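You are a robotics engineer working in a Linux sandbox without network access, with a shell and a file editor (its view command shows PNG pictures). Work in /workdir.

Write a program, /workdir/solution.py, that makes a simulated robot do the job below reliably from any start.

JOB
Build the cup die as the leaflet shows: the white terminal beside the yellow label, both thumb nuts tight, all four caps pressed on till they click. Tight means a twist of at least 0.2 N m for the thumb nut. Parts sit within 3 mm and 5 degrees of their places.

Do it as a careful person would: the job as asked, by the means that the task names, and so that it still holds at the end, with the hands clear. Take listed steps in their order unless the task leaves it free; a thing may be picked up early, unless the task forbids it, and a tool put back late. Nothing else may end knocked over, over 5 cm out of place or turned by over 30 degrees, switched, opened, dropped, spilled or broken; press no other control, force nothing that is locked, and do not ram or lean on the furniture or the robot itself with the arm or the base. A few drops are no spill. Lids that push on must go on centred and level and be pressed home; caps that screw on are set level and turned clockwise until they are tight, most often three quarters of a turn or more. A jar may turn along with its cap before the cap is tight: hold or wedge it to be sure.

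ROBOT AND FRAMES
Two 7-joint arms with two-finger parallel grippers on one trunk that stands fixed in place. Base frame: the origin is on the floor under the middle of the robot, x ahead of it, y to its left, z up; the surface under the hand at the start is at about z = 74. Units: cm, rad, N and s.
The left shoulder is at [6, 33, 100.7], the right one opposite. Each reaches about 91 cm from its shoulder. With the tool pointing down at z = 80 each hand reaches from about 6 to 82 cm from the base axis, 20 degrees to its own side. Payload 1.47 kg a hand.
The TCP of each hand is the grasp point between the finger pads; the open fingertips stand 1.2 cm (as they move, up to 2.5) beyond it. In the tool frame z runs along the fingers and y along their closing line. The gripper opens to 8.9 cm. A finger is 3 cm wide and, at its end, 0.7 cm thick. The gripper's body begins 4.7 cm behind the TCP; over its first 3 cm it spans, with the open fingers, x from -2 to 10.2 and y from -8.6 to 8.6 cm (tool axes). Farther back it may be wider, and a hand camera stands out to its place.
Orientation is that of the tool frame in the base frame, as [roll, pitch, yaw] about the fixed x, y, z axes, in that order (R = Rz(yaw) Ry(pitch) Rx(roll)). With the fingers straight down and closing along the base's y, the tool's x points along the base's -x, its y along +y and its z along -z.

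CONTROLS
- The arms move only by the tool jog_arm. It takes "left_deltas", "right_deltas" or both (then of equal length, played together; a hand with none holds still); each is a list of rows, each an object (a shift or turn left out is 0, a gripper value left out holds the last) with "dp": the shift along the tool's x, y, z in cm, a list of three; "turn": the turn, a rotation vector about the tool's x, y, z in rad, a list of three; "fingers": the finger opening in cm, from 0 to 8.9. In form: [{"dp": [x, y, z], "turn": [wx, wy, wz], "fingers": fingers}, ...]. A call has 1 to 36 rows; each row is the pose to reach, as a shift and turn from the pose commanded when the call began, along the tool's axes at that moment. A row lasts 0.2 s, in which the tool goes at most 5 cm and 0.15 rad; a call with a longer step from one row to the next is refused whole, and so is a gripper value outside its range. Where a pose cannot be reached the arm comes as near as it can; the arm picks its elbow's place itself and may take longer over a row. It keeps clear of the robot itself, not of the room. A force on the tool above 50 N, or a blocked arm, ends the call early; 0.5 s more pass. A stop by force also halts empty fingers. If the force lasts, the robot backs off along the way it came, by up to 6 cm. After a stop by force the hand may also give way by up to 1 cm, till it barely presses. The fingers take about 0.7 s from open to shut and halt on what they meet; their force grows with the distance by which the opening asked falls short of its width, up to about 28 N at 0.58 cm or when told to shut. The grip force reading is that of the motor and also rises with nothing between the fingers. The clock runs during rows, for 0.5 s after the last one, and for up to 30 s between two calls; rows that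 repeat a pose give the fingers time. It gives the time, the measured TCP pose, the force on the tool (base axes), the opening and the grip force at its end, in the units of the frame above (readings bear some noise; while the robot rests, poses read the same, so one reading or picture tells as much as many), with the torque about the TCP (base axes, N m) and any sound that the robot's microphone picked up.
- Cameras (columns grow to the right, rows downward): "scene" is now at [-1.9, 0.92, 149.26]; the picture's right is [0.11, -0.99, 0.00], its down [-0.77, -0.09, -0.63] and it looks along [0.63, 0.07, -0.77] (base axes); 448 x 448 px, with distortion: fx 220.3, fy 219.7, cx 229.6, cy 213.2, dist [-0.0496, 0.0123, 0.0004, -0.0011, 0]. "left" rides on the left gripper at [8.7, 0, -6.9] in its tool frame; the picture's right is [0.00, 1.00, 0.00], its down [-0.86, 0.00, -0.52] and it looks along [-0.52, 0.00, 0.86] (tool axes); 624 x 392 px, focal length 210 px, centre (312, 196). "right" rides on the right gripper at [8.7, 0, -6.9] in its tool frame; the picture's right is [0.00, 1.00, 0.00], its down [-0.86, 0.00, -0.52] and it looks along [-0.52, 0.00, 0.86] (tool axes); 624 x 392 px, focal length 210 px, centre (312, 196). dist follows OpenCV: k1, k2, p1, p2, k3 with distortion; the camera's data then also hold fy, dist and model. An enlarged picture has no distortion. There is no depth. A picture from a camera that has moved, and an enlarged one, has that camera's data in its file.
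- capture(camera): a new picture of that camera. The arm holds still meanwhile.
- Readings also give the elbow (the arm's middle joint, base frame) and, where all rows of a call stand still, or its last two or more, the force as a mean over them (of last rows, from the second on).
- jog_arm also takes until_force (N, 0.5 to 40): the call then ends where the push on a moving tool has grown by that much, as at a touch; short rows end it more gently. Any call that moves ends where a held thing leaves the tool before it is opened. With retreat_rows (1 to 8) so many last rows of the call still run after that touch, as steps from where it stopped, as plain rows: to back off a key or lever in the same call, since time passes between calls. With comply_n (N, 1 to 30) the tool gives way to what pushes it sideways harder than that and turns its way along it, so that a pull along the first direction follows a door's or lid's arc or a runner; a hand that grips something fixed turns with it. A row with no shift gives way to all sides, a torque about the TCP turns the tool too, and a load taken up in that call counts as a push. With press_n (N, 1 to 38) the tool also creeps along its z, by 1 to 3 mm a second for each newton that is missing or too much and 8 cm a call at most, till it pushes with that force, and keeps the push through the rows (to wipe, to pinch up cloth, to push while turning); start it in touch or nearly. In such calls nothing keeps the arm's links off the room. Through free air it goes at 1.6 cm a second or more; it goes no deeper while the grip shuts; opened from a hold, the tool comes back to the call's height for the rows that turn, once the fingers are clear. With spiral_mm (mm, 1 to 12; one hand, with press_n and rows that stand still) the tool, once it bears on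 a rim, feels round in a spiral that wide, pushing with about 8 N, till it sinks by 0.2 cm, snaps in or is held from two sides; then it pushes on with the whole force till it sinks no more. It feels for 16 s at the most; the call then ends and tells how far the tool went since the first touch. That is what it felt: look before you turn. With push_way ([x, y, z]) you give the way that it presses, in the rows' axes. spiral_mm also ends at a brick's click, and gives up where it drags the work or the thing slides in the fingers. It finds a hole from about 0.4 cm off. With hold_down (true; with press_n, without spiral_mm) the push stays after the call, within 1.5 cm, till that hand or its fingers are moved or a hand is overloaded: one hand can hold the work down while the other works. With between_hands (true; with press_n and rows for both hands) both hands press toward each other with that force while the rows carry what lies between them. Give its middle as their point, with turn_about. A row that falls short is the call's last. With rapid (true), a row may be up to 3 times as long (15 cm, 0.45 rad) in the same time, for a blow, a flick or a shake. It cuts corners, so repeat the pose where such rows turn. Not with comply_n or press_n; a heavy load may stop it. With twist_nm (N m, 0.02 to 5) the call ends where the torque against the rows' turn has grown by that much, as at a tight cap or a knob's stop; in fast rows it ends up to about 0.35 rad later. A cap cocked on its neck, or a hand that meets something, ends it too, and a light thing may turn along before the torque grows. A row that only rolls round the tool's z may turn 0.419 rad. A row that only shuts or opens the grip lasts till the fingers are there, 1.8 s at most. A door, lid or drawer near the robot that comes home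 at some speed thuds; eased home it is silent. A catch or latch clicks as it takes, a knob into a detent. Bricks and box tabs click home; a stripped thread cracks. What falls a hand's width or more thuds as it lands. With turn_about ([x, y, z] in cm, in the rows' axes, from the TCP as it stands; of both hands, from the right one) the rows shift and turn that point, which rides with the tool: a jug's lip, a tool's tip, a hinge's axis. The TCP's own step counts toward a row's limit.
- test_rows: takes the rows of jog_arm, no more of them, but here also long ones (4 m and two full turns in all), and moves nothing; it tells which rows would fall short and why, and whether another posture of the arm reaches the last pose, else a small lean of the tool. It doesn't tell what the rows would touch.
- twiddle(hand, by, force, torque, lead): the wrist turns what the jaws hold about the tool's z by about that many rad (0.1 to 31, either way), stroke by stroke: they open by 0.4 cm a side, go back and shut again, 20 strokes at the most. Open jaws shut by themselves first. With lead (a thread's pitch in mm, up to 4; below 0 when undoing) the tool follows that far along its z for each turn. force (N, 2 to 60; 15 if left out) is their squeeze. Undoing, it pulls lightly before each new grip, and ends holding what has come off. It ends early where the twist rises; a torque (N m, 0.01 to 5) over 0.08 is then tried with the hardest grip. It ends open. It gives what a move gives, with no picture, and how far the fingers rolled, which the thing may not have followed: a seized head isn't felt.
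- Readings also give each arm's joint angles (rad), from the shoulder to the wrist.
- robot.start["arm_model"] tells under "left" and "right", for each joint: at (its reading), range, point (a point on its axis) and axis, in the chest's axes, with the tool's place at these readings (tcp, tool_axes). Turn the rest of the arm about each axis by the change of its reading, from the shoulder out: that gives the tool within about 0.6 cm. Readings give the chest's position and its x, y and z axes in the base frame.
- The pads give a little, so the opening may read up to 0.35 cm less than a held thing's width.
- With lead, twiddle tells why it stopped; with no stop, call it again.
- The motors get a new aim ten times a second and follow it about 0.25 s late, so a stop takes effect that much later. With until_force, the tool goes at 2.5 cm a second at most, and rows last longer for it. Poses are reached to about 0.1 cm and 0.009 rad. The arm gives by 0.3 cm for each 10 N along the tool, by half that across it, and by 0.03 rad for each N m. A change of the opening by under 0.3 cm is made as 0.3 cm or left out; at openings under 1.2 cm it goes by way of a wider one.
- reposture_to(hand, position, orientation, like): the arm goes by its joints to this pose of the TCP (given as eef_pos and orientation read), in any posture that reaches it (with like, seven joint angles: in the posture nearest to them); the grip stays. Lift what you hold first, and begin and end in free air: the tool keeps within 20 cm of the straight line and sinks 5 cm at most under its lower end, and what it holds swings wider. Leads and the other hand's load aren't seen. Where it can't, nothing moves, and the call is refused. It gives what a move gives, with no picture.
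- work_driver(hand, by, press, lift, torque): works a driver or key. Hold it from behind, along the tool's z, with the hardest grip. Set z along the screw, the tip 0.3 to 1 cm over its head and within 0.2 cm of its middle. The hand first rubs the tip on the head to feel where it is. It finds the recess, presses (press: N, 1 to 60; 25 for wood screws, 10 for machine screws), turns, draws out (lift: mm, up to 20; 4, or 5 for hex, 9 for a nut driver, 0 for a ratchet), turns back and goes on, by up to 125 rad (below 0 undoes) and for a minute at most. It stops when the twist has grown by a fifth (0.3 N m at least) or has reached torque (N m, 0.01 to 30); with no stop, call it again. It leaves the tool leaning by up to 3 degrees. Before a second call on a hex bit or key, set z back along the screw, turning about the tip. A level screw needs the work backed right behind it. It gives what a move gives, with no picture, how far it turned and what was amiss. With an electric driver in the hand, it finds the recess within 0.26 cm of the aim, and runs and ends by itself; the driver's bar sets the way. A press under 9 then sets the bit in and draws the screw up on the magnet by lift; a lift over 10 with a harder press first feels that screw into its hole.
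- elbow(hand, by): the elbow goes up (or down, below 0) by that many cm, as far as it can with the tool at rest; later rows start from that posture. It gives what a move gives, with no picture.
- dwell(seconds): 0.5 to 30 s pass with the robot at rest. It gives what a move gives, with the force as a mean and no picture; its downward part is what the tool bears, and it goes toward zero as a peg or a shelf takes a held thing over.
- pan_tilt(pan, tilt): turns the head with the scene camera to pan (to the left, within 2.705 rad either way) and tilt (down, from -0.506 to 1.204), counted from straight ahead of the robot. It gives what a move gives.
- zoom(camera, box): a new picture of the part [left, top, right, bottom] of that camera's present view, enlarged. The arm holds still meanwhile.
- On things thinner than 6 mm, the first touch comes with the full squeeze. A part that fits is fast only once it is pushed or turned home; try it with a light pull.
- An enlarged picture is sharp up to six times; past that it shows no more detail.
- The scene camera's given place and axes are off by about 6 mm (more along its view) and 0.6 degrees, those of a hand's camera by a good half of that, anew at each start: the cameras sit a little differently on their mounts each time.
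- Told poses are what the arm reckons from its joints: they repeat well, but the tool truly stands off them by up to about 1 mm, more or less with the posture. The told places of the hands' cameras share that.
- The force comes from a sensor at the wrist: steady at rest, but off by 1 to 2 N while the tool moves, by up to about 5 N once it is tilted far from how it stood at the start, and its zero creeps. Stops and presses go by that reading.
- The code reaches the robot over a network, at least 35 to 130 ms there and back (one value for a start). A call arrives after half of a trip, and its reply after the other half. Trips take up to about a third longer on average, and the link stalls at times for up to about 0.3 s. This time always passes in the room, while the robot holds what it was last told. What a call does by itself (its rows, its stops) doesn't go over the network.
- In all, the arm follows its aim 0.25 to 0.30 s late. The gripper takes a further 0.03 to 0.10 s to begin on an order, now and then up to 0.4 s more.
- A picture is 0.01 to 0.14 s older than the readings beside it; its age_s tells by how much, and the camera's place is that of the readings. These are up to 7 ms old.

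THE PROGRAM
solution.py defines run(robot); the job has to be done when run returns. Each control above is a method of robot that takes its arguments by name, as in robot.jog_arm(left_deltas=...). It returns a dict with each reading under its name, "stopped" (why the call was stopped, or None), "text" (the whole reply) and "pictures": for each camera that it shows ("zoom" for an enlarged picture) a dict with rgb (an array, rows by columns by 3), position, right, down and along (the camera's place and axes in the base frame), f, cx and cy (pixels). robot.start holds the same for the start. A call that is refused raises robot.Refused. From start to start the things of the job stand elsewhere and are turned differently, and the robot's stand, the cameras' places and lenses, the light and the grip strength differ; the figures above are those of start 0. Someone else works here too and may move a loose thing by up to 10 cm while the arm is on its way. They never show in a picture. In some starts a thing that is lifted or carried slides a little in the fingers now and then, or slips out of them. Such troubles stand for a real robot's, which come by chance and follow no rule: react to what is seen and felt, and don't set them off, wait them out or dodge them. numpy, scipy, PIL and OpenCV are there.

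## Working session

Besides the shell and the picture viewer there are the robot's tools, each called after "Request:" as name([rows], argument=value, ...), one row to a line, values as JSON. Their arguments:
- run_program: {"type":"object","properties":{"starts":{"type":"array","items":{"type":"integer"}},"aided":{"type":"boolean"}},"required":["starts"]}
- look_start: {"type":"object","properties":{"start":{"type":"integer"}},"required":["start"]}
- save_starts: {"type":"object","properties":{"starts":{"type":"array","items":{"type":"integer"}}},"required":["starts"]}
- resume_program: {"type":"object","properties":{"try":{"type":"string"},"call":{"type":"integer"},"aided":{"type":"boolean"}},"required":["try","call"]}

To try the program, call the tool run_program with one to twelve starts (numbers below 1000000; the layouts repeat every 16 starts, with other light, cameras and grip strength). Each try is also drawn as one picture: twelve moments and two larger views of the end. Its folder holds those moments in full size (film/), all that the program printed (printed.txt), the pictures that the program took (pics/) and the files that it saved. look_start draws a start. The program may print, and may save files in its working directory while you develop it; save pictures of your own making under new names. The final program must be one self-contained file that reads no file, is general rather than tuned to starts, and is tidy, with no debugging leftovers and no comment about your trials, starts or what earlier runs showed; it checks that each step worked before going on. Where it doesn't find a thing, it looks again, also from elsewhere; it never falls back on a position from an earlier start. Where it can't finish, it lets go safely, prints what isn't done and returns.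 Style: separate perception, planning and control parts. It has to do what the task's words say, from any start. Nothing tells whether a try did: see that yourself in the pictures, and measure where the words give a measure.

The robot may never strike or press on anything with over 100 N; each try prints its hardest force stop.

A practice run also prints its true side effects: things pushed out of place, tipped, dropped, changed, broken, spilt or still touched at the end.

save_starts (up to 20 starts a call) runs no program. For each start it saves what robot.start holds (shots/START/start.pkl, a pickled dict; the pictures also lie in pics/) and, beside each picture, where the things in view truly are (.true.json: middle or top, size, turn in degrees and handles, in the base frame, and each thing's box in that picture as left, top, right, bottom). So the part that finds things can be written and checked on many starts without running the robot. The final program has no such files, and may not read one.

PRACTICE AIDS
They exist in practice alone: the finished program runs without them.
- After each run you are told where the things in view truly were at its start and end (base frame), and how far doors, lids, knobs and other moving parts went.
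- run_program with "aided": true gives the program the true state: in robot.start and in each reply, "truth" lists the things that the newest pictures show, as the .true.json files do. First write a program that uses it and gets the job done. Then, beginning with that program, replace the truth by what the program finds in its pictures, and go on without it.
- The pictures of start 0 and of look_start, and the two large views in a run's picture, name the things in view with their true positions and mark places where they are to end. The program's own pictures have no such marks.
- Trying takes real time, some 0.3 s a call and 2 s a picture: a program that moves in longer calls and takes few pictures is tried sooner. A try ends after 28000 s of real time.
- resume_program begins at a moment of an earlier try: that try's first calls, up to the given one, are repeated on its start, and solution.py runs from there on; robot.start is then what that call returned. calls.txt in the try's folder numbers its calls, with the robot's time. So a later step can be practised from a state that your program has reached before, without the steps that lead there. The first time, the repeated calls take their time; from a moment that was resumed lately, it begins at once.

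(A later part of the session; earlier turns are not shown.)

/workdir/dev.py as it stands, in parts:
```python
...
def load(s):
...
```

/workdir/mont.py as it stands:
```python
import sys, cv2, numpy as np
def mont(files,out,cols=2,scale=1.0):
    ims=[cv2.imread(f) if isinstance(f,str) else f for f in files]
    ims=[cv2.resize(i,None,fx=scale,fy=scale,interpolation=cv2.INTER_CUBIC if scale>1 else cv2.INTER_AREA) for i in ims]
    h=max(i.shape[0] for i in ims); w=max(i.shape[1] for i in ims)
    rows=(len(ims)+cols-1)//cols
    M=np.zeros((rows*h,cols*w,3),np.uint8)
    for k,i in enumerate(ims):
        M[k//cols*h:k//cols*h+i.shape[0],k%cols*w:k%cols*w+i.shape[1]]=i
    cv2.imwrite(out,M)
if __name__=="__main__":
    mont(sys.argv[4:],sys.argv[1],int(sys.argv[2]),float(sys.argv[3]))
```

```bash
cd /workdir && cat src/g_plan.py src/h_hand.py
```

```text
def probes(width, held=None, hold=None, pitch=0.7):
    """Points on the hand, and on a thing held at the pose `hold`, in the tool's frame."""
    points = gripper(round(width, 1), True).shape.skin(pitch)
    return points if held is None else np.r_[points, apply(hold, held.kind.shape.skin(pitch))]


def headroom(relief, tools, points, margin):
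    """For each tool pose, the least height of the points over whatever lies within `margin` of them."""
    chunks = [apply(chunk, points) for chunk in np.array_split(tools, len(tools) // 200 + 1)]
    return np.concatenate([(chunk[..., 2] - relief.under(chunk, margin)).min(1) for chunk in chunks])


def hand_costs(arm, relief, tools, width, opening, rise):
    """What it costs to have the hand at each pose around a thing that wide, and `rise` above it."""
    shape, tools = tools.shape[:-2], tools.reshape(-1, 4, 4)
    shut = probes(width)
    points = np.r_[probes(opening), shut[shut[:, 2] > 0]]
    points = points[(points[:, 2] > -9) | (np.arange(len(points)) % 5 == 0)]
    costs, left = np.full(len(tools), np.inf), np.flatnonzero(tools[:, 2, 2] < -0.25)
    left = left[norm(origin(tools[left]) - 20 * tools[left, :3, 2] - arm.shoulder) < 80]
    left = left[headroom(relief, tools[left], points[points[:, 2] > 0], 0.25) > 0.06]
    left = left[headroom(relief, tools[left], points, 0.25) > 0.06]
    if len(left):
        crowding = sum(0.5 * (headroom(relief, tools[left], points, margin) < 0.06) for margin in (0.5, 1.0, 1.75))
        crowding += 3 * np.maximum(1 - headroom(relief, tools[left], points[points[:, 2] < -3], 0.75), 0)
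        lean = angle_between(tools[left, :3, 2], -Z)
        costs[left] = crowding + 2 * lean + np.maximum(arm.strain(tools[left]), arm.strain(raised(tools[left], rise)))
    return costs.reshape(shape)


@lru_cache(maxsize=None)
def symmetries(kind, flips=False):
    """Turns of a thing after which it is as good as before."""
    if not kind.round:
        return spin(Z, around(2 if kind.reversible else 1))
    turns, centre = spin(Z, around(24)), kind.shape.centre[2] * Z
    return np.r_[turns, turns @ pose(centre, np.pi * Y) @ pose(-centre)] if flips and kind.reversible else turns


@lru_cache(maxsize=None)
def grasps(kind):
    """Tool poses in a thing's frame at which the fingers can hold it, and what each costs."""
    depth, tip = min(0.9, kind.width / 2 - 0.35), fingertip(kind.width)
    levels = np.array(kind.levels)
    if kind.round:
        level, tilt = grid(range(len(levels)), np.r_[-8, 8, np.arange(-165, 181, 15)] * DEG).T
        tools = tool_pose(np.outer(levels[level.astype(int)] + depth, Z), 0.0, tilt) @ pose((depth - tip) * Z)
        return tools, 0.2 * level
    length = kind.shape.high[0]
    level, offset, end, tilt, roll = grid(range(len(levels)), np.linspace(-0.6, 0.6, 7) * length,
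                                          around(1 if kind.reversible else 2), np.arange(-30, 46, 15) * DEG,
                                          np.arange(-10, 11, 5) * DEG).T
    tools = pose(np.outer(offset, X), np.outer(roll, X)) @ tool_pose((0, 0, 0), end, tilt)
    corners = apply(tools, grid((-1.5, 1.5), (-kind.width / 2, kind.width / 2), [tip])).reshape(-1, 2, 2, 3)
    lowest = np.take_along_axis(corners, corners[..., 2].argmin(1)[:, None, :, None], 1)[:, 0]
    tools = raised(tools, levels[level.astype(int)] - lowest[..., 2].max(1))
    tools = pose(np.outer(offset - (lowest[..., 0].mean(1) + corners[..., 0].mean((1, 2))) / 2, X)) @ tools
    costs = 0.2 * level + 0.45 * np.abs(offset) + 12 * np.abs(roll) + 1.5 * np.abs(tilt)
    if kind is HEATER:
        costs[offset > 2] = np.inf      # the terminal is in the way
    return tools, costs


@dataclass
class Pick:
    cost: float
    hand: object
    tool: np.ndarray
    direct: bool        # whether the thing can go straight to its place from this grasp


def opening_for(kind):
    return kind.width + 1.4


def plan_pick(hands, world, thing, seat, rise):
    """The best way to take a thing: so that it can go to its seat, or else to a better place for a new grasp."""
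    kind, relief, plans = thing.kind, world.relief(thing), []
    tools, costs = grasps(kind)
    central = np.flatnonzero((np.abs(origin(tools)[:, 0]) < 3.5) & (costs < 3) & (tools[:, 2, 2] < -kind.upright))
    lying = angle_between(thing.pose[:3, 2], Z) > 0.6
    for hand in hands:
        picks = thing.pose @ symmetries(kind, lying)[:, None] @ tools
        pick_costs = costs + hand_costs(hand.arm, relief, picks, kind.width, opening_for(kind), 5)
        pick_costs += 0.3 * hand.parked + 0.03 * norm(turn_of(picks @ inverse(hand.tool))) * (not hand.parked)
        put_costs = np.full(len(tools), np.inf)
        put_costs[central] = hand_costs(hand.arm, relief, seat @ symmetries(kind)[:, None] @ tools[central],
                                        kind.width, kind.width + 0.8, rise).min(0)
        detour = 4 + 3 * np.maximum(angle_between(tools[:, :3, 2], -Z) - 0.6, 0)
        total = pick_costs + np.minimum(put_costs, detour)
        best = np.unravel_index(total.argmin(), total.shape)
        plans.append(Pick(total[best], hand, picks[best], put_costs[best[1]] < detour[best[1]]))
    best = min(plans, key=lambda plan: plan.cost)
    return best if np.isfinite(best.cost) else None


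def plan_put(hand, world, goals, rise, extra=0.0):
    """Of the poses that the held thing may be brought to, the one that suits the hand best."""
    kind, tools = hand.held.kind, goals @ inverse(hand.hold)
    relief = world.relief(hand.held)
    costs = extra + np.minimum(*(hand_costs(hand.arm, relief, raised(tools, drop), kind.width, kind.width + 0.8, rise)
                                 + 3 * drop for drop in (0.0, 0.4)))
    costs += 0.05 * norm(turn_of(tools @ inverse(hand.tool)))
    return goals[costs.argmin()] if np.isfinite(costs.min()) else None


def plan_rest(hands, hand, world, seat):
    """A free place near the robot to set the held thing down, the right way up if that can be done."""
    kind, relief = hand.held.kind, world.relief(hand.held)
    spots = grid(np.arange(34, 68, 2.0), np.arange(-40, 41, 2.0), [0.0])
    spots[:, 2] = relief.under(spots)
    sides = np.max([norm(spots[:, :2] - each.arm.shoulder[:2]) for each in hands], 0)
    costs = 0.03 * norm(spots - hand.held.centre) + 0.2 * np.maximum(sides - 62, 0) * (norm(origin(seat)[:2] - hand.arm.shoulder[:2]) > 62)
    costs[(spots[:, 2] > world.table + 1.5) | (norm(spots[:, :2] - hand.arm.shoulder[:2]) > 64)] = np.inf
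    turns = attitudes(kind, False) @ symmetries(kind) if kind.round else attitudes(kind, False)[::3]
    stances = [turns if kind.round or not kind.reversible else np.r_[turns, spin(Z, np.pi) @ turns]]
    if kind.round:
        stances.append(spin(Z, around(24)) @ pose(turn=swing(hand.hold[2, :3] * -1, Z)))
        stances[1] = raised(stances[1], -apply(stances[1], kind.shape.points)[..., 2].min(1))
    for turns in stances:
        goals = (pose(spots)[:, None] @ turns).reshape(-1, 4, 4)
        extra = np.repeat(costs, len(turns))
        goals, extra = goals[np.isfinite(extra)], extra[np.isfinite(extra)]
        sole = apply(goals, kind.shape.skin(2.0)[::3])
        ground = relief.under(origin(goals))[:, None]
        level = (np.abs(relief.under(sole, 1.0) - ground).max(1) < 0.3) & (relief.under(sole, 0).min(1) > ground[:, 0] - 0.3)
        extra += 2 * (relief.under(origin(goals), kind.width / 2 + 3) > ground[:, 0] + 0.3)
        some = np.flatnonzero(level)[np.argsort(extra[level], kind="stable")[:480]]
        goal = plan_put(hand, world, goals[some], 3, extra[some]) if len(some) else None
        if goal is not None:
            return goal
    return None


def plan_view(hand, world, point, distance, heading=np.pi, tilt=20 * DEG):
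    """A tool pose from which the camera sees a point past the fingers, near the wished heading and tilt."""
    turns, tilts = grid(wrap(around(24)), np.arange(-15, 51, 5) * DEG).T
    tools = tool_pose((0, 0, 0), heading + turns, tilts)
    tools[:, :3, 3] = point - place(tools @ CAMERA_MOUNT, distance * unit(Z - 0.16 * Y))
    costs = np.abs(turns) + 2 * np.abs(tilts - tilt) + hand.arm.strain(tools)
    costs[headroom(world.relief(), tools, probes(hand.width, pitch=1.5), 2.0) < 2] = np.inf
    return tools[costs.argmin()] if np.isfinite(costs.min()) else None


def glide(start, goal, shares, turn=None):
    """Poses between two tool poses; the heading changes by `turn`, else the short way."""
    (lean, heading), (last_lean, last_heading) = lean_and_heading(start), lean_and_heading(goal)
    turn = wrap(last_heading - heading) if turn is None else turn
    places = origin(start) + np.outer(shares, origin(goal) - origin(start))
    return pose(places, lean + np.outer(shares, last_lean - lean)) @ tool_pose((0, 0, 0), heading + shares * turn)


def paced(path, stride, turn=0.13):
    """Rows along a finely drawn path that start and end gently, at most `stride` and `turn` apart."""
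    steps = inverse(path[:-1]) @ path[1:]
    clock = np.r_[0, np.cumsum(np.maximum(norm(origin(steps)) / stride, norm(turn_of(steps)) / turn) + 1e-9)]
    if clock[-1] < 1e-3:
        return path[-1:]
    speeds = np.ones(int(clock[-1]) + 2)
    speeds[[0, -1]] = 0.5
    marks = np.interp(np.cumsum(speeds) / speeds.sum() * clock[-1], clock, np.arange(len(path)))
    before = np.minimum(marks.astype(int), len(steps) - 1)
    shares = (marks - before)[:, None]
    return path[before] @ pose(shares * origin(steps[before]), shares * turn_of(steps[before]))


def straight(start, goal, stride):
    return paced(glide(start, goal, np.linspace(0, 1, 12)), stride)


def plan_route(hand, world, goal, clearance, stride):
    """Rows that go straight up, over everything in the way as low as `clearance` allows, and straight down."""
    relief, start = world.relief(hand.held), hand.tool
    points = probes(hand.width, hand.held, hand.hold)
    joints, _, _ = hand.arm.solve(goal)
    wanted = hand.arm.sense * (hand.joints[6] - joints[0, 6])
    turn = wanted + wrap(lean_and_heading(goal)[1] - lean_and_heading(start)[1] - wanted)
    shares, routes = np.linspace(0, 1, 61), []
    inward = unit((hand.arm.shoulder - (origin(start) + origin(goal)) / 2) * (1, 1, 0))
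    for late, bow in grid((0, -0.6, 0.6), (0, 6, 14)):
        path = glide(start, goal, np.clip((shares - max(late, 0)) / (1 - abs(late)), 0, 1), turn)
        path[:, :3, 3] = origin(glide(start, goal, shares)) + bow * np.outer(np.sin(np.pi * shares), inward)
        heights = origin(path)[:, 2] + clearance - headroom(relief, path, points, 1.25)
        heights[[0, -1]] = np.maximum(heights[[0, -1]], origin(path[[0, -1]])[:, 2])
        gone = np.r_[0, np.cumsum(norm(np.diff(apply(path, points[::40])[..., :2], axis=0)).max(1))]
        heights = np.max(heights - 1.2 * np.maximum(np.abs(gone - gone[:, None]) - 1.5, 0), 1)
        path[:, 2, 3] = np.minimum(np.maximum.accumulate(heights), np.maximum.accumulate(heights[::-1])[::-1])
        misses = np.sum(~hand.arm.solve(path[::3])[1])
        routes.append((misses, len(routes), path))
        if not misses:
            break
    path = min(routes)[2]
    return np.concatenate([straight(start, path[0], stride * 0.6), paced(path, stride), straight(path[-1], goal, stride * 0.6)])


# ======================================================================================
# Control
# ======================================================================================


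class Mishap(Exception):
    """Something went wrong that a new attempt may mend."""


class Hand:
    """One arm with its gripper and camera."""

    GIVE = 0.03     # cm by which the arm yields to a push of 1 N along the tool

    def __init__(self, robot, side):
        start = robot.start
        self.robot, self.side, self.reply = robot, side, start
        self.arm = Arm(start["arm_model"][side], pose_from_axes(start["chest position"], start["chest axes"]))
        self.lens = Lens()
        self.first_view = View(start["pictures"][side], self.lens, self.width)
        self.bias = np.zeros(3)         # from the told TCP to that which goes with the camera's told place
        self.tool = self.reckoned()     # the pose that was last commanded
        self.held = self.hold = None    # the thing in the fingers, and its pose in the tool's frame
        self.parked = False

    def read(self, name):
        return self.reply[f"{self.side}_{name}"]

    @property
    def width(self):
        return float(np.clip(self.read("gripper_width"), 0, 8.9))

    @property
    def joints(self):
        return self.read("joint angles")

    def reckoned(self):
        return pose(self.read("eef_pos") + self.bias, Rotation.from_euler("xyz", self.read("orientation")).as_rotvec())

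    def resync(self):
        """Takes the pose at which the tool has stopped as the commanded one."""
        now = self.reckoned()
        self.tool = now if norm(turn_of(now @ inverse(self.tool))) > 0.015 else pose(origin(now), turn_of(self.tool))

    def follow(self, path, fingers=None, **options):
        """Moves through the poses, one a row; gives whether it got to the end."""
        for chunk in np.array_split(path, (len(path) + 35) // 36):
            steps = inverse(self.tool) @ chunk
            rows = [{"dp": shift.tolist(), "turn": turn.tolist()} for shift, turn in zip(origin(steps), turn_of(steps))]
            if fingers is not None:
                rows = [dict(row, fingers=float(fingers)) for row in rows]
            self.reply = self.robot.jog_arm(**{f"{self.side}_deltas": rows}, **options)
            self.tool = chunk[-1]
            miss = inverse(self.tool) @ self.reckoned()
            if self.reply["stopped"] or norm(origin(miss)) > 0.7 or norm(turn_of(miss)) > 0.05:
                self.resync()
                return False
        return True

    def move(self, path, fingers=None):
        """Moves through free air and comes to rest."""
        self.parked = False
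        if not self.follow(np.r_[path, path[-1:]], fingers):
            raise Mishap(f"the {self.side} hand was stopped on its way")

    def shift(self, goal, stride=1.5):
        self.move(straight(self.tool, goal, stride))

    def feel(self, goal, force, stride=0.3):
        """Moves slowly toward a pose till the push has grown by `force`; gives how far short it stopped."""
        self.follow(straight(self.tool, goal, stride), until_force=force)
        self.resync()
        return float(norm(origin(goal) - origin(self.tool)))

    def grip(self, opening):
        self.follow(self.tool[None], opening)

    def press(self, force, spiral=None):
        """Pushes straight down with this force, feeling round for a hole if asked, and takes the push off again."""
        idle = self.read("force")[2]
        options = {"spiral_mm": spiral} if spiral else {}
        self.follow(np.repeat(self.tool[None], 10, 0), press_n=force, push_way=(-self.tool[2, :3]).tolist(), **options)
        text = self.reply["text"]
        for _ in range(4):
            push = self.read("force")[2] - idle
            if push < 2.5:
                break
            self.follow(raised(self.tool, self.GIVE * push * np.array([0.5, 1, 1])))
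        self.resync()
        return text

    def twiddle(self, angle, **options):
        self.reply = self.robot.twiddle(hand=self.side, by=angle, **options)
        self.resync()
        return self.reply["text"]

    def picture(self, point, span):
        """An enlarged picture, `span` cm wide around a point."""
        plain = self.first_view
        seen = place(inverse(self.tool @ CAMERA_MOUNT @ self.lens.error), point)
        scale = plain.focal / max(seen[2], 1)
        half = plain.size / 2 * np.clip(span * scale / plain.size[0], 1 / 6, 1)
        middle = np.clip(plain.middle + scale * seen[:2], half, plain.size - half)
        reply = self.robot.zoom(camera=self.side, box=np.r_[middle - half, middle + half].tolist())
        view = View(reply["pictures"]["zoom"], self.lens, self.width)
        self.tool, self.bias = view.tool, origin(view.tool) - self.read("eef_pos")
        return view

    def balance_colours(self, table):
        """Takes the camera's colour cast from the grey table in front of the robot."""
        view = self.first_view
        pixels = view.project(grid(np.arange(26, 46), np.arange(-40, 41), [table]))[0]
        grey = np.median(view.rgb[view.lookup(pixels[view.holds(pixels)])], 0)
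        self.lens.grey = grey / grey[1]
```

```bash
cd /workdir && cat dev.py t0.py coll.py solution.py lay.py
```

```text
import pickle, json, sys, time, glob, os
for f in sorted(glob.glob('/workdir/src/*.py')): exec(compile(open(f).read(),f,'exec'))
sys.path.insert(0,'/workdir')
from mont import mont
np.set_printoptions(precision=3,suppress=True,linewidth=170)
def draw(v,things,screens=(),scale=1.5,col=(255,0,255)):
    im=cv2.resize((255*(v.rgb[...,::-1]/255)**.75).astype('u1'),None,fx=scale,fy=scale,interpolation=cv2.INTER_CUBIC)
    for t in things:
        P,Tn,ok=t.kind.shape.outline(place(inverse(t.pose),origin(v.frame))[None]); P=apply(t.pose,P[0][ok[0]]); P=P[v.clear(P,[s for s in screens if s is not t])]
        uv=v.project(P)[0]
        for u in uv[v.holds(uv,0)]: cv2.circle(im,tuple(int(x) for x in ((u+.5)*scale-.5)*16),10,col,-1,cv2.LINE_AA,4)
    return im
KINDS={k.name:k for k in globals().values() if isinstance(k,Kind)}
def truths(d):
    T={}
    for z in d['Z']:
        tr=z['truth'] or []
        for t in (tr['things'] if isinstance(tr,dict) else tr):
            if not any(k[0]==t['name'] and norm(np.subtract(k[1],t['centre']))<.5 for k in T): T[(t['name'],tuple(t['centre']))]=t
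    return list(T.values())
def load(s):
    d=pickle.load(open(glob.glob(f'/workdir/runs/009_start{s}/data.pkl')[0],'rb'))
    lens={h:Lens() for h in('left','right')}
    d['lens']=lens; d['views']=[View(z,lens[z['hand']],z['width']) for z in d['Z']]
    d['cal']=[v for v,z in zip(d['views'],d['Z']) if z['tag']=='cal']; d['tiles']=[v for v,z in zip(d['views'],d['Z']) if z['tag']=='tile']
    d['D']=d['Z'][0]['at']; d['truth']=truths(d)
    for h in lens:
        v=View(d['start']['pictures'][h],lens[h],8.9); px=v.project(grid(np.arange(26,46),np.arange(-40,40),[74.]))[0]
        g=np.median(v.rgb[v.lookup(px[v.holds(px)])],0); lens[h].grey=g/g[1]
    return d
from dev import *
def spots(kind,table,things,floor,area=((25,89),(-60,60))):
    st=.4 if kind.round else .7
    P=grid(np.arange(*area[0],st),np.arange(*area[1],st),[0.]); P[:,2]=Relief(table,floor).under(P)
    return P[Relief(table,things).under(P)<P[:,2]+.3]
S={}
for s in [int(a) for a in sys.argv[1:]]:
    d=load(s); t0=time.time(); tiles=d['tiles']
    P=spots(BASE,75.2,[],[]); r=[search(BASE,[v],P,()) for v in tiles]; base,m=max(r,key=lambda r:r[1])
    print(s,'base',origin(base.pose)-d['D'],sorted(round(x[1],2) for x in r)[-6:],round(time.time()-t0,1))
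    base.pose=pose(origin(base.pose),[0,0,turn_of(base.pose)[2]])
    for h in('right','left'):
        vs=[v for v in d['cal'] if v.lens is d['lens'][h]]
        print('  cal',round(calibrate(d['lens'][h],base,vs,.9),2),round(calibrate(d['lens'][h],base,vs,.15),2),origin(base.pose)-d['D'],origin(d['lens'][h].error))
    table=origin(base.pose)[2]-2.8
    tray=Thing(TRAY,base.pose@pose([0,8.5,-2.8])); tray.pose,sh=locate(tray,tiles,[.5,.5,.05,.001,.001,.005],[base]); print('  tray',origin(inverse(base.pose)@tray.pose),round(sh,2))
    leaf=Thing(LEAFLET,base.pose@pose([0,26,-2.8])@spin(X,60*DEG)@pose([0,14.85,0]))
    things=[tray,base,leaf]; ims=[]
    for kind,n in((PUNCH_PLATE,1),(HEATER,1),(INSULATOR,1),(CAVITY,1),(SPRING,2),(RING,2),(PUNCH,2),(HOLDER,2),(NUT,2),(PILLAR_CAP,2),(PLUG,2),(PUNCH_CAP,2)):
        out=''; t0=time.time()
        for i in range(n+1):
            t,m=search(kind,tiles,spots(kind,table,things,[tray]),things[1:],kind is SPRING)
            if t is None: out+=' | none'; continue
            tr=[x for x in d['truth'] if x['name']==kind.name and norm(t.centre-x['centre'])<1.5]
            out+=' | %.2f %s'%(m,('err %s'%(t.centre-tr[0]['centre']).round(2) if tr else t.centre.round(1)) if i<n else t.centre.round(0))
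            if i<n:
                things.append(t)
                if not kind.round: out+=' lean %.1f/%s'%(angle_between(t.pose[:3,2],Z)/DEG,tr[0]['tilt'] if tr else '?')
                for v in tiles:
                    px=v.project(apply(t.pose,kind.shape.paint))[0]; S.setdefault(kind.name,[]).append(v.shades[v.lookup(px[v.holds(px)])])
        print('  %-16s'%kind.name,out,'%.1fs'%(time.time()-t0))
    mont([draw(v,things,things[1:],1) for v in tiles],f'v/s{s}.png',3,.8)
    pickle.dump(dict(things=[(t.kind.name,t.pose) for t in things],lens={h:(l.error,l.grey) for h,l in d['lens'].items()}),open(f'v/s{s}.pkl','wb'))
for k,v in S.items(): print('%-16s'%k,np.percentile(np.concatenate(v),[5,25,50,75,95],0).T.round(2).tolist())
import pickle, json, sys, time
for f in ('a_geom','b_shape','c_parts','f_kin'): exec(open(f'/workdir/src/{f}.py').read())
np.set_printoptions(precision=3,suppress=True,linewidth=170)
AIM=np.array([0,-np.sin(9*DEG),np.cos(9*DEG)])
def vantage(P,d,psi,tilt):
    T=tool_pose([0,0,0],psi,tilt); C=T@CAMERA_MOUNT; T[:3,3]=np.array(P)-d*(C[:3,:3]@AIM)-origin(C); return T
def told(r,h): return pose(r[h+'_eef_pos'],Rotation.from_euler('xyz',r[h+'_orientation']).as_rotvec())
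class C:
    def __init__(s,robot):
        s.r=robot; s.last=robot.start; ch=pose_from_axes(robot.start['chest position'],robot.start['chest axes'])
        s.k={h:Arm(robot.start['arm_model'][h],ch) for h in('left','right')}; s.Z=[]
    def home(s,h,T):
        q,ok,_=s.k[h].solve(T)
        s.last=s.r.reposture_to(hand=h,position=origin(T).tolist(),orientation=Rotation.from_matrix(T[:3,:3]).as_euler('xyz').tolist(),like=q[0].tolist())
    def move(s,h,T):
        T0=told(s.last,h); q,ok,_=s.k[h].solve(T); q0=np.array(s.last[h+'_joint angles'])
        if not ok[0]: print('unreachable',h,origin(T)); return False
        (l0,p0),(l1,p1)=lean_and_heading(T0),lean_and_heading(T); d=wrap(p1-p0); want=-s.k[h].sense*(q[0,6]-q0[6]); d+=2*np.pi*np.round((want-d)/2/np.pi)
        n=int(max(norm(origin(T)-origin(T0))/4.5,(abs(d)+norm(l1-l0))/.14))+1; t=np.r_[np.arange(1,n+1)/n,1]
        P=pose(origin(T0)+np.outer(t,origin(T)-origin(T0)),l0+np.outer(t,l1-l0))@tool_pose([0,0,0],p0+t*d); ref=T0
        for i in range(0,len(P),20):
            S=inverse(ref)@P[i:i+20]; s.last=s.r.jog_arm(**{h+'_deltas':[{'dp':a.tolist(),'turn':b.tolist()} for a,b in zip(origin(S),turn_of(S))]}); ref=P[i:i+20][-1]
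        T1=told(s.last,h); print(h,origin(T),origin(T1)-origin(T),s.last['stopped'],q[0],np.array(s.last[h+'_joint angles'])-q[0],file=open('log.txt','a')); return True
    def zoom(s,h,P,span,tag):
        T=told(s.last,h); c=place(inverse(T@CAMERA_MOUNT),P); u=312+210*c[0]/c[2]; v=196+210*c[1]/c[2]
        w=min(312,max(52,105*span/c[2])); hh=w*392/624; u=np.clip(u,w,624-w); v=np.clip(v,hh,392-hh)
        r=s.r.zoom(camera=h,box=[float(u-w),float(v-hh),float(u+w),float(v+hh)]); z=r['pictures']['zoom']
        z.update(tool=T,hand=h,width=s.last[h+'_gripper_width'],at=np.array(P),tag=tag,truth=r.get('truth')); s.Z.append(z); return z
def run(robot):
    b=C(robot)
    try: go(b,robot)
    finally: pickle.dump(dict(Z=b.Z,start=robot.start),open('data.pkl','wb'))
def go(b,robot):
    tr=robot.start['truth']; tr=tr['things'] if isinstance(tr,dict) else tr
    pil=sorted([t['centre'] for t in tr if t['name']=='guide pillar'],key=lambda c:c[1])
    D=np.array([pil[-1][0]-20,pil[-1][1]+22.5,77.5]); print('die',D,len(pil))
    park={h:tool_pose([30,g*52,104],g*-140*DEG) for h,g in(('left',1),('right',-1))}
    b.home('right',park['right'])
    for h,g in(('left',1),('right',-1)):
        az=np.arctan2(D[1]-33*g,D[0]-6)+np.pi
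        for i,(a,t,d) in enumerate(((-125,-5,31),(-65,30,28),(0,10,32),(65,35,25),(125,-5,31))):
            T=vantage(D,d,az+a*g*DEG,t*DEG)
            if i==0: b.home(h,raised(T,3))
            if b.move(h,T): b.zoom(h,D,38,'cal')
        for x,y in ((40,13),(59,13),(77,13),(77,39),(59,39),(40,39)):
            P=[x,D[1]+g*y,75]; T=vantage(P,38,np.pi,{40:15,59:20,77:38}[x]*DEG)
            if b.move(h,T): b.zoom(h,P,42,'tile')
        b.home(h,park[h])
exec(open('/workdir/coll.py').read())
import json,glob,pickle
for s in range(16):
    T={}
    for c in ('scene','left','right'):
        d=json.load(open(f'shots/{s}/pics/000_{c}.true.json'))
        for t in d['things']:
            T[(t['name'],tuple(t['centre']))]=t
    st=pickle.load(open(f'shots/{s}/start.pkl','rb'))
    print('== start',s,len(T),st['left_eef_pos'],st['right_eef_pos'],st['head pan, tilt'],st['pictures']['scene']['position'],st['pictures']['scene']['f'],st['pictures']['left']['f'],st['pictures']['right']['f'], st['chest position'])
    for k in sorted(T):
        t=T[k]; print('   %-17s'%t['name'],t['centre'],'yaw',t['yaw'],'tilt',t['tilt'],t['foot_top_z'], t['size'] if s==0 else '', {a:b for a,b in t.items() if a not in('name','centre','yaw','tilt','foot_top_z','size','box')} or '')
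```

```bash
cd /workdir && python lay.py | head -40; ls runs; ls runs/009_start32; ls start0/pics; cat mont.py; python - <<'E'
import pickle
d=pickle.load(open('/workdir/runs/009_start32/data.pkl','rb'))
print({k:(v if k not in('pictures','arm_model','truth','text') else '..') for k,v in d['start'].items()})
print(d['start']['text'][:1500])
E
```

```text
== start 0 16 [35.91, 15.62, 108.52] [40.09, -23.07, 106.92] [0.11, 0.883] [ -1.9    0.92 149.26] 220.3 210.0 210.0 [0.01, -0.01, 100.69]
   cavity block      [68.7, 46.0, 76.3] yaw 79.0 tilt 0 [75.2, 77.4] [18.8, 5.2, 2.2] 
   cup punch         [64.8, 22.4, 78.7] yaw 134.0 tilt 0 [75.2, 82.3] [4.0, 4.0, 7.1] 
   cup punch         [65.5, 11.5, 78.7] yaw -90.0 tilt 0 [75.2, 82.3] [4.0, 4.0, 7.1] 
   draw ring         [65.5, -4.7, 75.7] yaw -90.0 tilt 0 [75.2, 76.2] [5.0, 5.0, 1.0] 
   draw ring         [65.5, 3.5, 75.7] yaw -90.0 tilt 0 [75.2, 76.2] [5.0, 5.0, 1.0] 
   ejector plug      [43.1, -7.2, 75.0] yaw 165.0 tilt 0 [74.0, 76.0] [1.8, 1.8, 2.0] 
   ejector plug      [49.5, -17.0, 76.2] yaw -90.0 tilt 0 [75.2, 77.2] [1.8, 1.8, 2.0] 
   guide pillar      [73.5, -21.5, 80.7] yaw -90.0 tilt 0 [75.2, 86.2] [1.6, 1.6, 11.0] 
   guide pillar      [73.5, -14.5, 80.7] yaw -90.0 tilt 0 [75.2, 86.2] [1.6, 1.6, 11.0] 
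   heater plate      [59.4, 36.0, 75.8] yaw -90.0 tilt 0 [75.2, 76.4] [18.8, 6.4, 1.2] 
   insulating plate  [40.0, 31.1, 75.1] yaw -17.0 tilt 4 [74.0, 76.3] [18.8, 5.2, 0.8] 
   punch cap         [60.0, -9.6, 76.0] yaw 60.0 tilt 0 [75.2, 76.9] [1.8, 1.8, 1.7] 
   punch plate       [74.5, 8.0, 75.8] yaw -90.0 tilt 0 [75.2, 76.4] [29.0, 4.2, 1.2] 
   rubber spring     [66.0, -13.5, 77.5] yaw -90.0 tilt 0 [75.2, 79.8] [3.2, 3.2, 4.6] 
   rubber spring     [75.9, -26.3, 77.5] yaw -176.0 tilt 0 [75.2, 79.8] [3.2, 3.2, 4.6] 
   thumb nut         [49.5, -22.5, 76.0] yaw 90.0 tilt 0 [75.2, 76.8] [2.7, 2.7, 1.6] 
== start 1 16 [37.39, 11.56, 107.92] [41.23, -33.92, 102.93] [0.023, 0.866] [ -2.09   0.19 149.82] 223.6 210.0 210.0 [-0.01, 0.01, 100.7]
   cavity block      [78.1, 26.0, 76.3] yaw -93.0 tilt 0 [75.2, 77.4]  
   cup punch         [46.1, -17.6, 77.5] yaw 130.0 tilt 0 [74.0, 81.1]  
   cup punch         [67.1, 16.6, 78.7] yaw 25.0 tilt 0 [75.2, 82.3]  
   draw ring         [70.5, -14.7, 75.7] yaw -90.0 tilt 0 [75.2, 76.2]  
   draw ring         [70.5, -6.5, 75.7] yaw -90.0 tilt 0 [75.2, 76.2]  
   ejector plug      [45.8, -11.2, 75.0] yaw 148.0 tilt 0 [74.0, 76.0]  
   ejector plug      [54.5, -27.0, 76.2] yaw -90.0 tilt 0 [75.2, 77.2]  
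   guide pillar      [78.5, -31.5, 80.7] yaw -90.0 tilt 0 [75.2, 86.2]  
   guide pillar      [78.5, -24.5, 80.7] yaw -90.0 tilt 0 [75.2, 86.2]  
   heater plate      [66.6, 34.8, 75.8] yaw 90.0 tilt 0 [75.2, 76.4]  
   insulating plate  [52.2, 28.0, 75.6] yaw 101.0 tilt 0 [75.2, 76.0]  
   punch cap         [62.5, -21.5, 76.0] yaw 90.0 tilt 0 [75.2, 76.9]  
   punch plate       [79.5, -4.9, 75.8] yaw -91.0 tilt 0 [75.2, 76.4]  
   rubber spring     [71.0, -23.5, 77.5] yaw -90.0 tilt 0 [75.2, 79.8]  
   rubber spring     [73.5, -40.1, 77.5] yaw 128.0 tilt 0 [75.2, 79.8]  
   thumb nut         [54.5, -32.5, 76.0] yaw 90.0 tilt 0 [75.2, 76.8]  
== start 2 16 [44.01, 14.25, 102.45] [42.55, -18.2, 107.69] [0.22, 0.906] [ -2.5    1.72 149.5 ] 190.8 210.0 210.0 [-0.0, 0.0, 100.7]
   cavity block      [68.7, 44.5, 76.3] yaw -82.0 tilt 0 [75.2, 77.4]  
   cup punch         [40.0, 12.8, 77.5] yaw 74.0 tilt 0 [74.0, 81.1]  
   cup punch         [56.8, 26.8, 78.7] yaw -173.0 tilt 0 [75.2, 82.3]  
   draw ring         [65.5, -4.7, 75.7] yaw -90.0 tilt 0 [75.2, 76.2]  
   draw ring         [65.5, 3.5, 75.7] yaw -90.0 tilt 0 [75.2, 76.2]  
002_start1
003_start0
004_start0
005_start0
006_start5
007_start0
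008_start16
008_start19
009_start32
009_start35
009_start38
009_start42
009_start45
009_start47
calls.txt
data.pkl
film
film.png
log.txt
pics
printed.txt
solution.py
000_left.json
000_left.png
000_right.json
000_right.png
000_scene.json
000_scene.png
import sys, cv2, numpy as np
def mont(files,out,cols=2,scale=1.0):
    ims=[cv2.imread(f) if isinstance(f,str) else f for f in files]
    ims=[cv2.resize(i,None,fx=scale,fy=scale,interpolation=cv2.INTER_CUBIC if scale>1 else cv2.INTER_AREA) for i in ims]
    h=max(i.shape[0] for i in ims); w=max(i.shape[1] for i in ims)
    rows=(len(ims)+cols-1)//cols
    M=np.zeros((rows*h,cols*w,3),np.uint8)
    for k,i in enumerate(ims):
        M[k//cols*h:k//cols*h+i.shape[0],k%cols*w:k%cols*w+i.shape[1]]=i
    cv2.imwrite(out,M)
if __name__=="__main__":
    mont(sys.argv[4:],sys.argv[1],int(sys.argv[2]),float(sys.argv[3]))
{'stopped': None, 'text': '..', 'time': 0.0, 'left_eef_pos': [43.66, 15.31, 101.88], 'left_orientation': [3.14, 0.0, -3.142], 'left_force': [0.0, 0.0, 0.0], 'left_moment': [0.0, 0.0, 0.0], 'left_gripper_width': 8.88, 'left_finger_force': 0.0, 'left_joint angles': [0.695, -0.213, -0.232, 2.11, -0.052, 1.239, -2.658], 'left_elbow': [5.92, 34.7, 130.41], 'right_eef_pos': [42.92, -17.28, 107.25], 'right_orientation': [-3.142, 0.002, 3.141], 'right_force': [0.0, 0.0, 0.0], 'right_moment': [0.0, 0.0, 0.0], 'right_gripper_width': 8.88, 'right_finger_force': 0.0, 'right_joint angles': [1.464, -0.447, -0.85, 2.0, -0.333, 1.454, -2.436], 'right_elbow': [8.89, -42.9, 128.6], 'chest position': [0.01, 0.01, 100.69], 'chest axes': [[1.0, 0.0004, 0.0], [-0.0004, 1.0, 0.0], [0.0, 0.0, 1.0]], 'head pan, tilt': [0.209, 0.927], 'truth': '..', 'pictures': '..', 'arm_model': '..'}
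time: 0.0
left_eef_pos: [43.66, 15.31, 101.88]
left_orientation: [3.14, 0.0, -3.142]
left_force: [0.0, 0.0, 0.0]
left_moment: [0.0, 0.0, 0.0]
left_gripper_width: 8.88
left_finger_force: 0.0
left_joint angles: [0.695, -0.213, -0.232, 2.11, -0.052, 1.239, -2.658]
left_elbow: [5.92, 34.7, 130.41]
right_eef_pos: [42.92, -17.28, 107.25]
right_orientation: [-3.142, 0.002, 3.141]
right_force: [0.0, 0.0, 0.0]
right_moment: [0.0, 0.0, 0.0]
right_gripper_width: 8.88
right_finger_force: 0.0
right_joint angles: [1.464, -0.447, -0.85, 2.0, -0.333, 1.454, -2.436]
right_elbow: [8.89, -42.9, 128.6]
chest position: [0.01, 0.01, 100.69]
chest axes: [[1.0, 0.0004, 0.0], [-0.0004, 1.0, 0.0], [0.0, 0.0, 1.0]]
head pan, tilt: [0.209, 0.927]Traceback (most recent call last):
  File "/workdir/lay.py", line 11, in <module>
    t=T[k]; print('   %-17s'%t['name'],t['centre'],'yaw',t['yaw'],'tilt',t['tilt'],t['foot_top_z'], t['size'] if s==0 else '', {a:b for a,b in t.items() if a not in('name','centre','yaw','tilt','foot_top_z','size','box')} or '')
            ~~~~~^^^^^^^^^^^^^^^^^^^^^^^^^^^^^^^^^^^^^^^^^^^^^^^^^^^^^^^^^^^^^^^^^^^^^^^^^^^^^^^^^^^^^^^^^^^^^^^^^^^^^^^^^^^^^^^^^^^^^^^^^^^^^^^^^^^^^^^^^^^^^^^^^^^^^^^^^^^^^^^^^^^^^^^^^^^^^^^^^^^^^^^^^^^^^^^^^^^^^^^^^^^^^^^^^^^
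BrokenPipeError: [Errno 32] Broken pipe
```

View /workdir/start0/pics/000_scene.png

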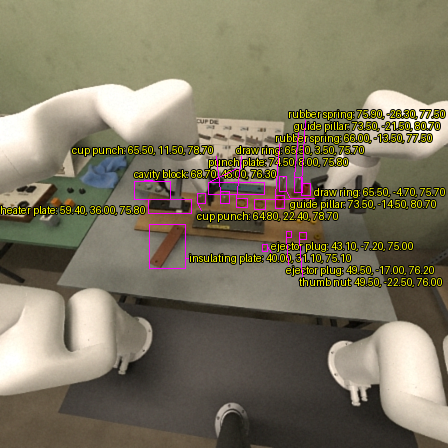

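```bash
cd /workdir && ls -t v | head -60; ls runs/005_start0/pics | head -80
```

```text
a.png
s47.pkl
s47.png
s42.pkl
s42.png
b.png
000_left.json
000_left.png
000_right.json
000_right.png
000_scene.json
000_scene.png
005_zoom.json
005_zoom.png
006_zoom.json
006_zoom.png
007_zoom.json
007_zoom.png
010_zoom.json
010_zoom.png
011_zoom.json
011_zoom.png
012_zoom.json
012_zoom.png
014_zoom.json
014_zoom.png
015_zoom.json
015_zoom.png
016_zoom.json
016_zoom.png
019_zoom.json
019_zoom.png
020_zoom.json
020_zoom.png
021_zoom.json
021_zoom.png
023_zoom.json
023_zoom.png
024_zoom.json
024_zoom.png
025_zoom.json
025_zoom.png
028_zoom.json
028_zoom.png
029_zoom.json
029_zoom.png
030_zoom.json
030_zoom.png
032_zoom.json
032_zoom.png
035_zoom.json
035_zoom.png
037_zoom.json
037_zoom.png
040_zoom.json
040_zoom.png
044_zoom.json
044_zoom.png
046_zoom.json
046_zoom.png
049_zoom.json
049_zoom.png
051_zoom.json
051_zoom.png
055_zoom.json
055_zoom.png
058_zoom.json
058_zoom.png
060_zoom.json
060_zoom.png
063_zoom.json
063_zoom.png
067_zoom.json
067_zoom.png
069_zoom.json
069_zoom.png
072_zoom.json
072_zoom.png
074_zoom.json
074_zoom.png
081_zoom.json
081_zoom.png
083_zoom.json
083_zoom.png
086_zoom.json
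086_zoom.png
```

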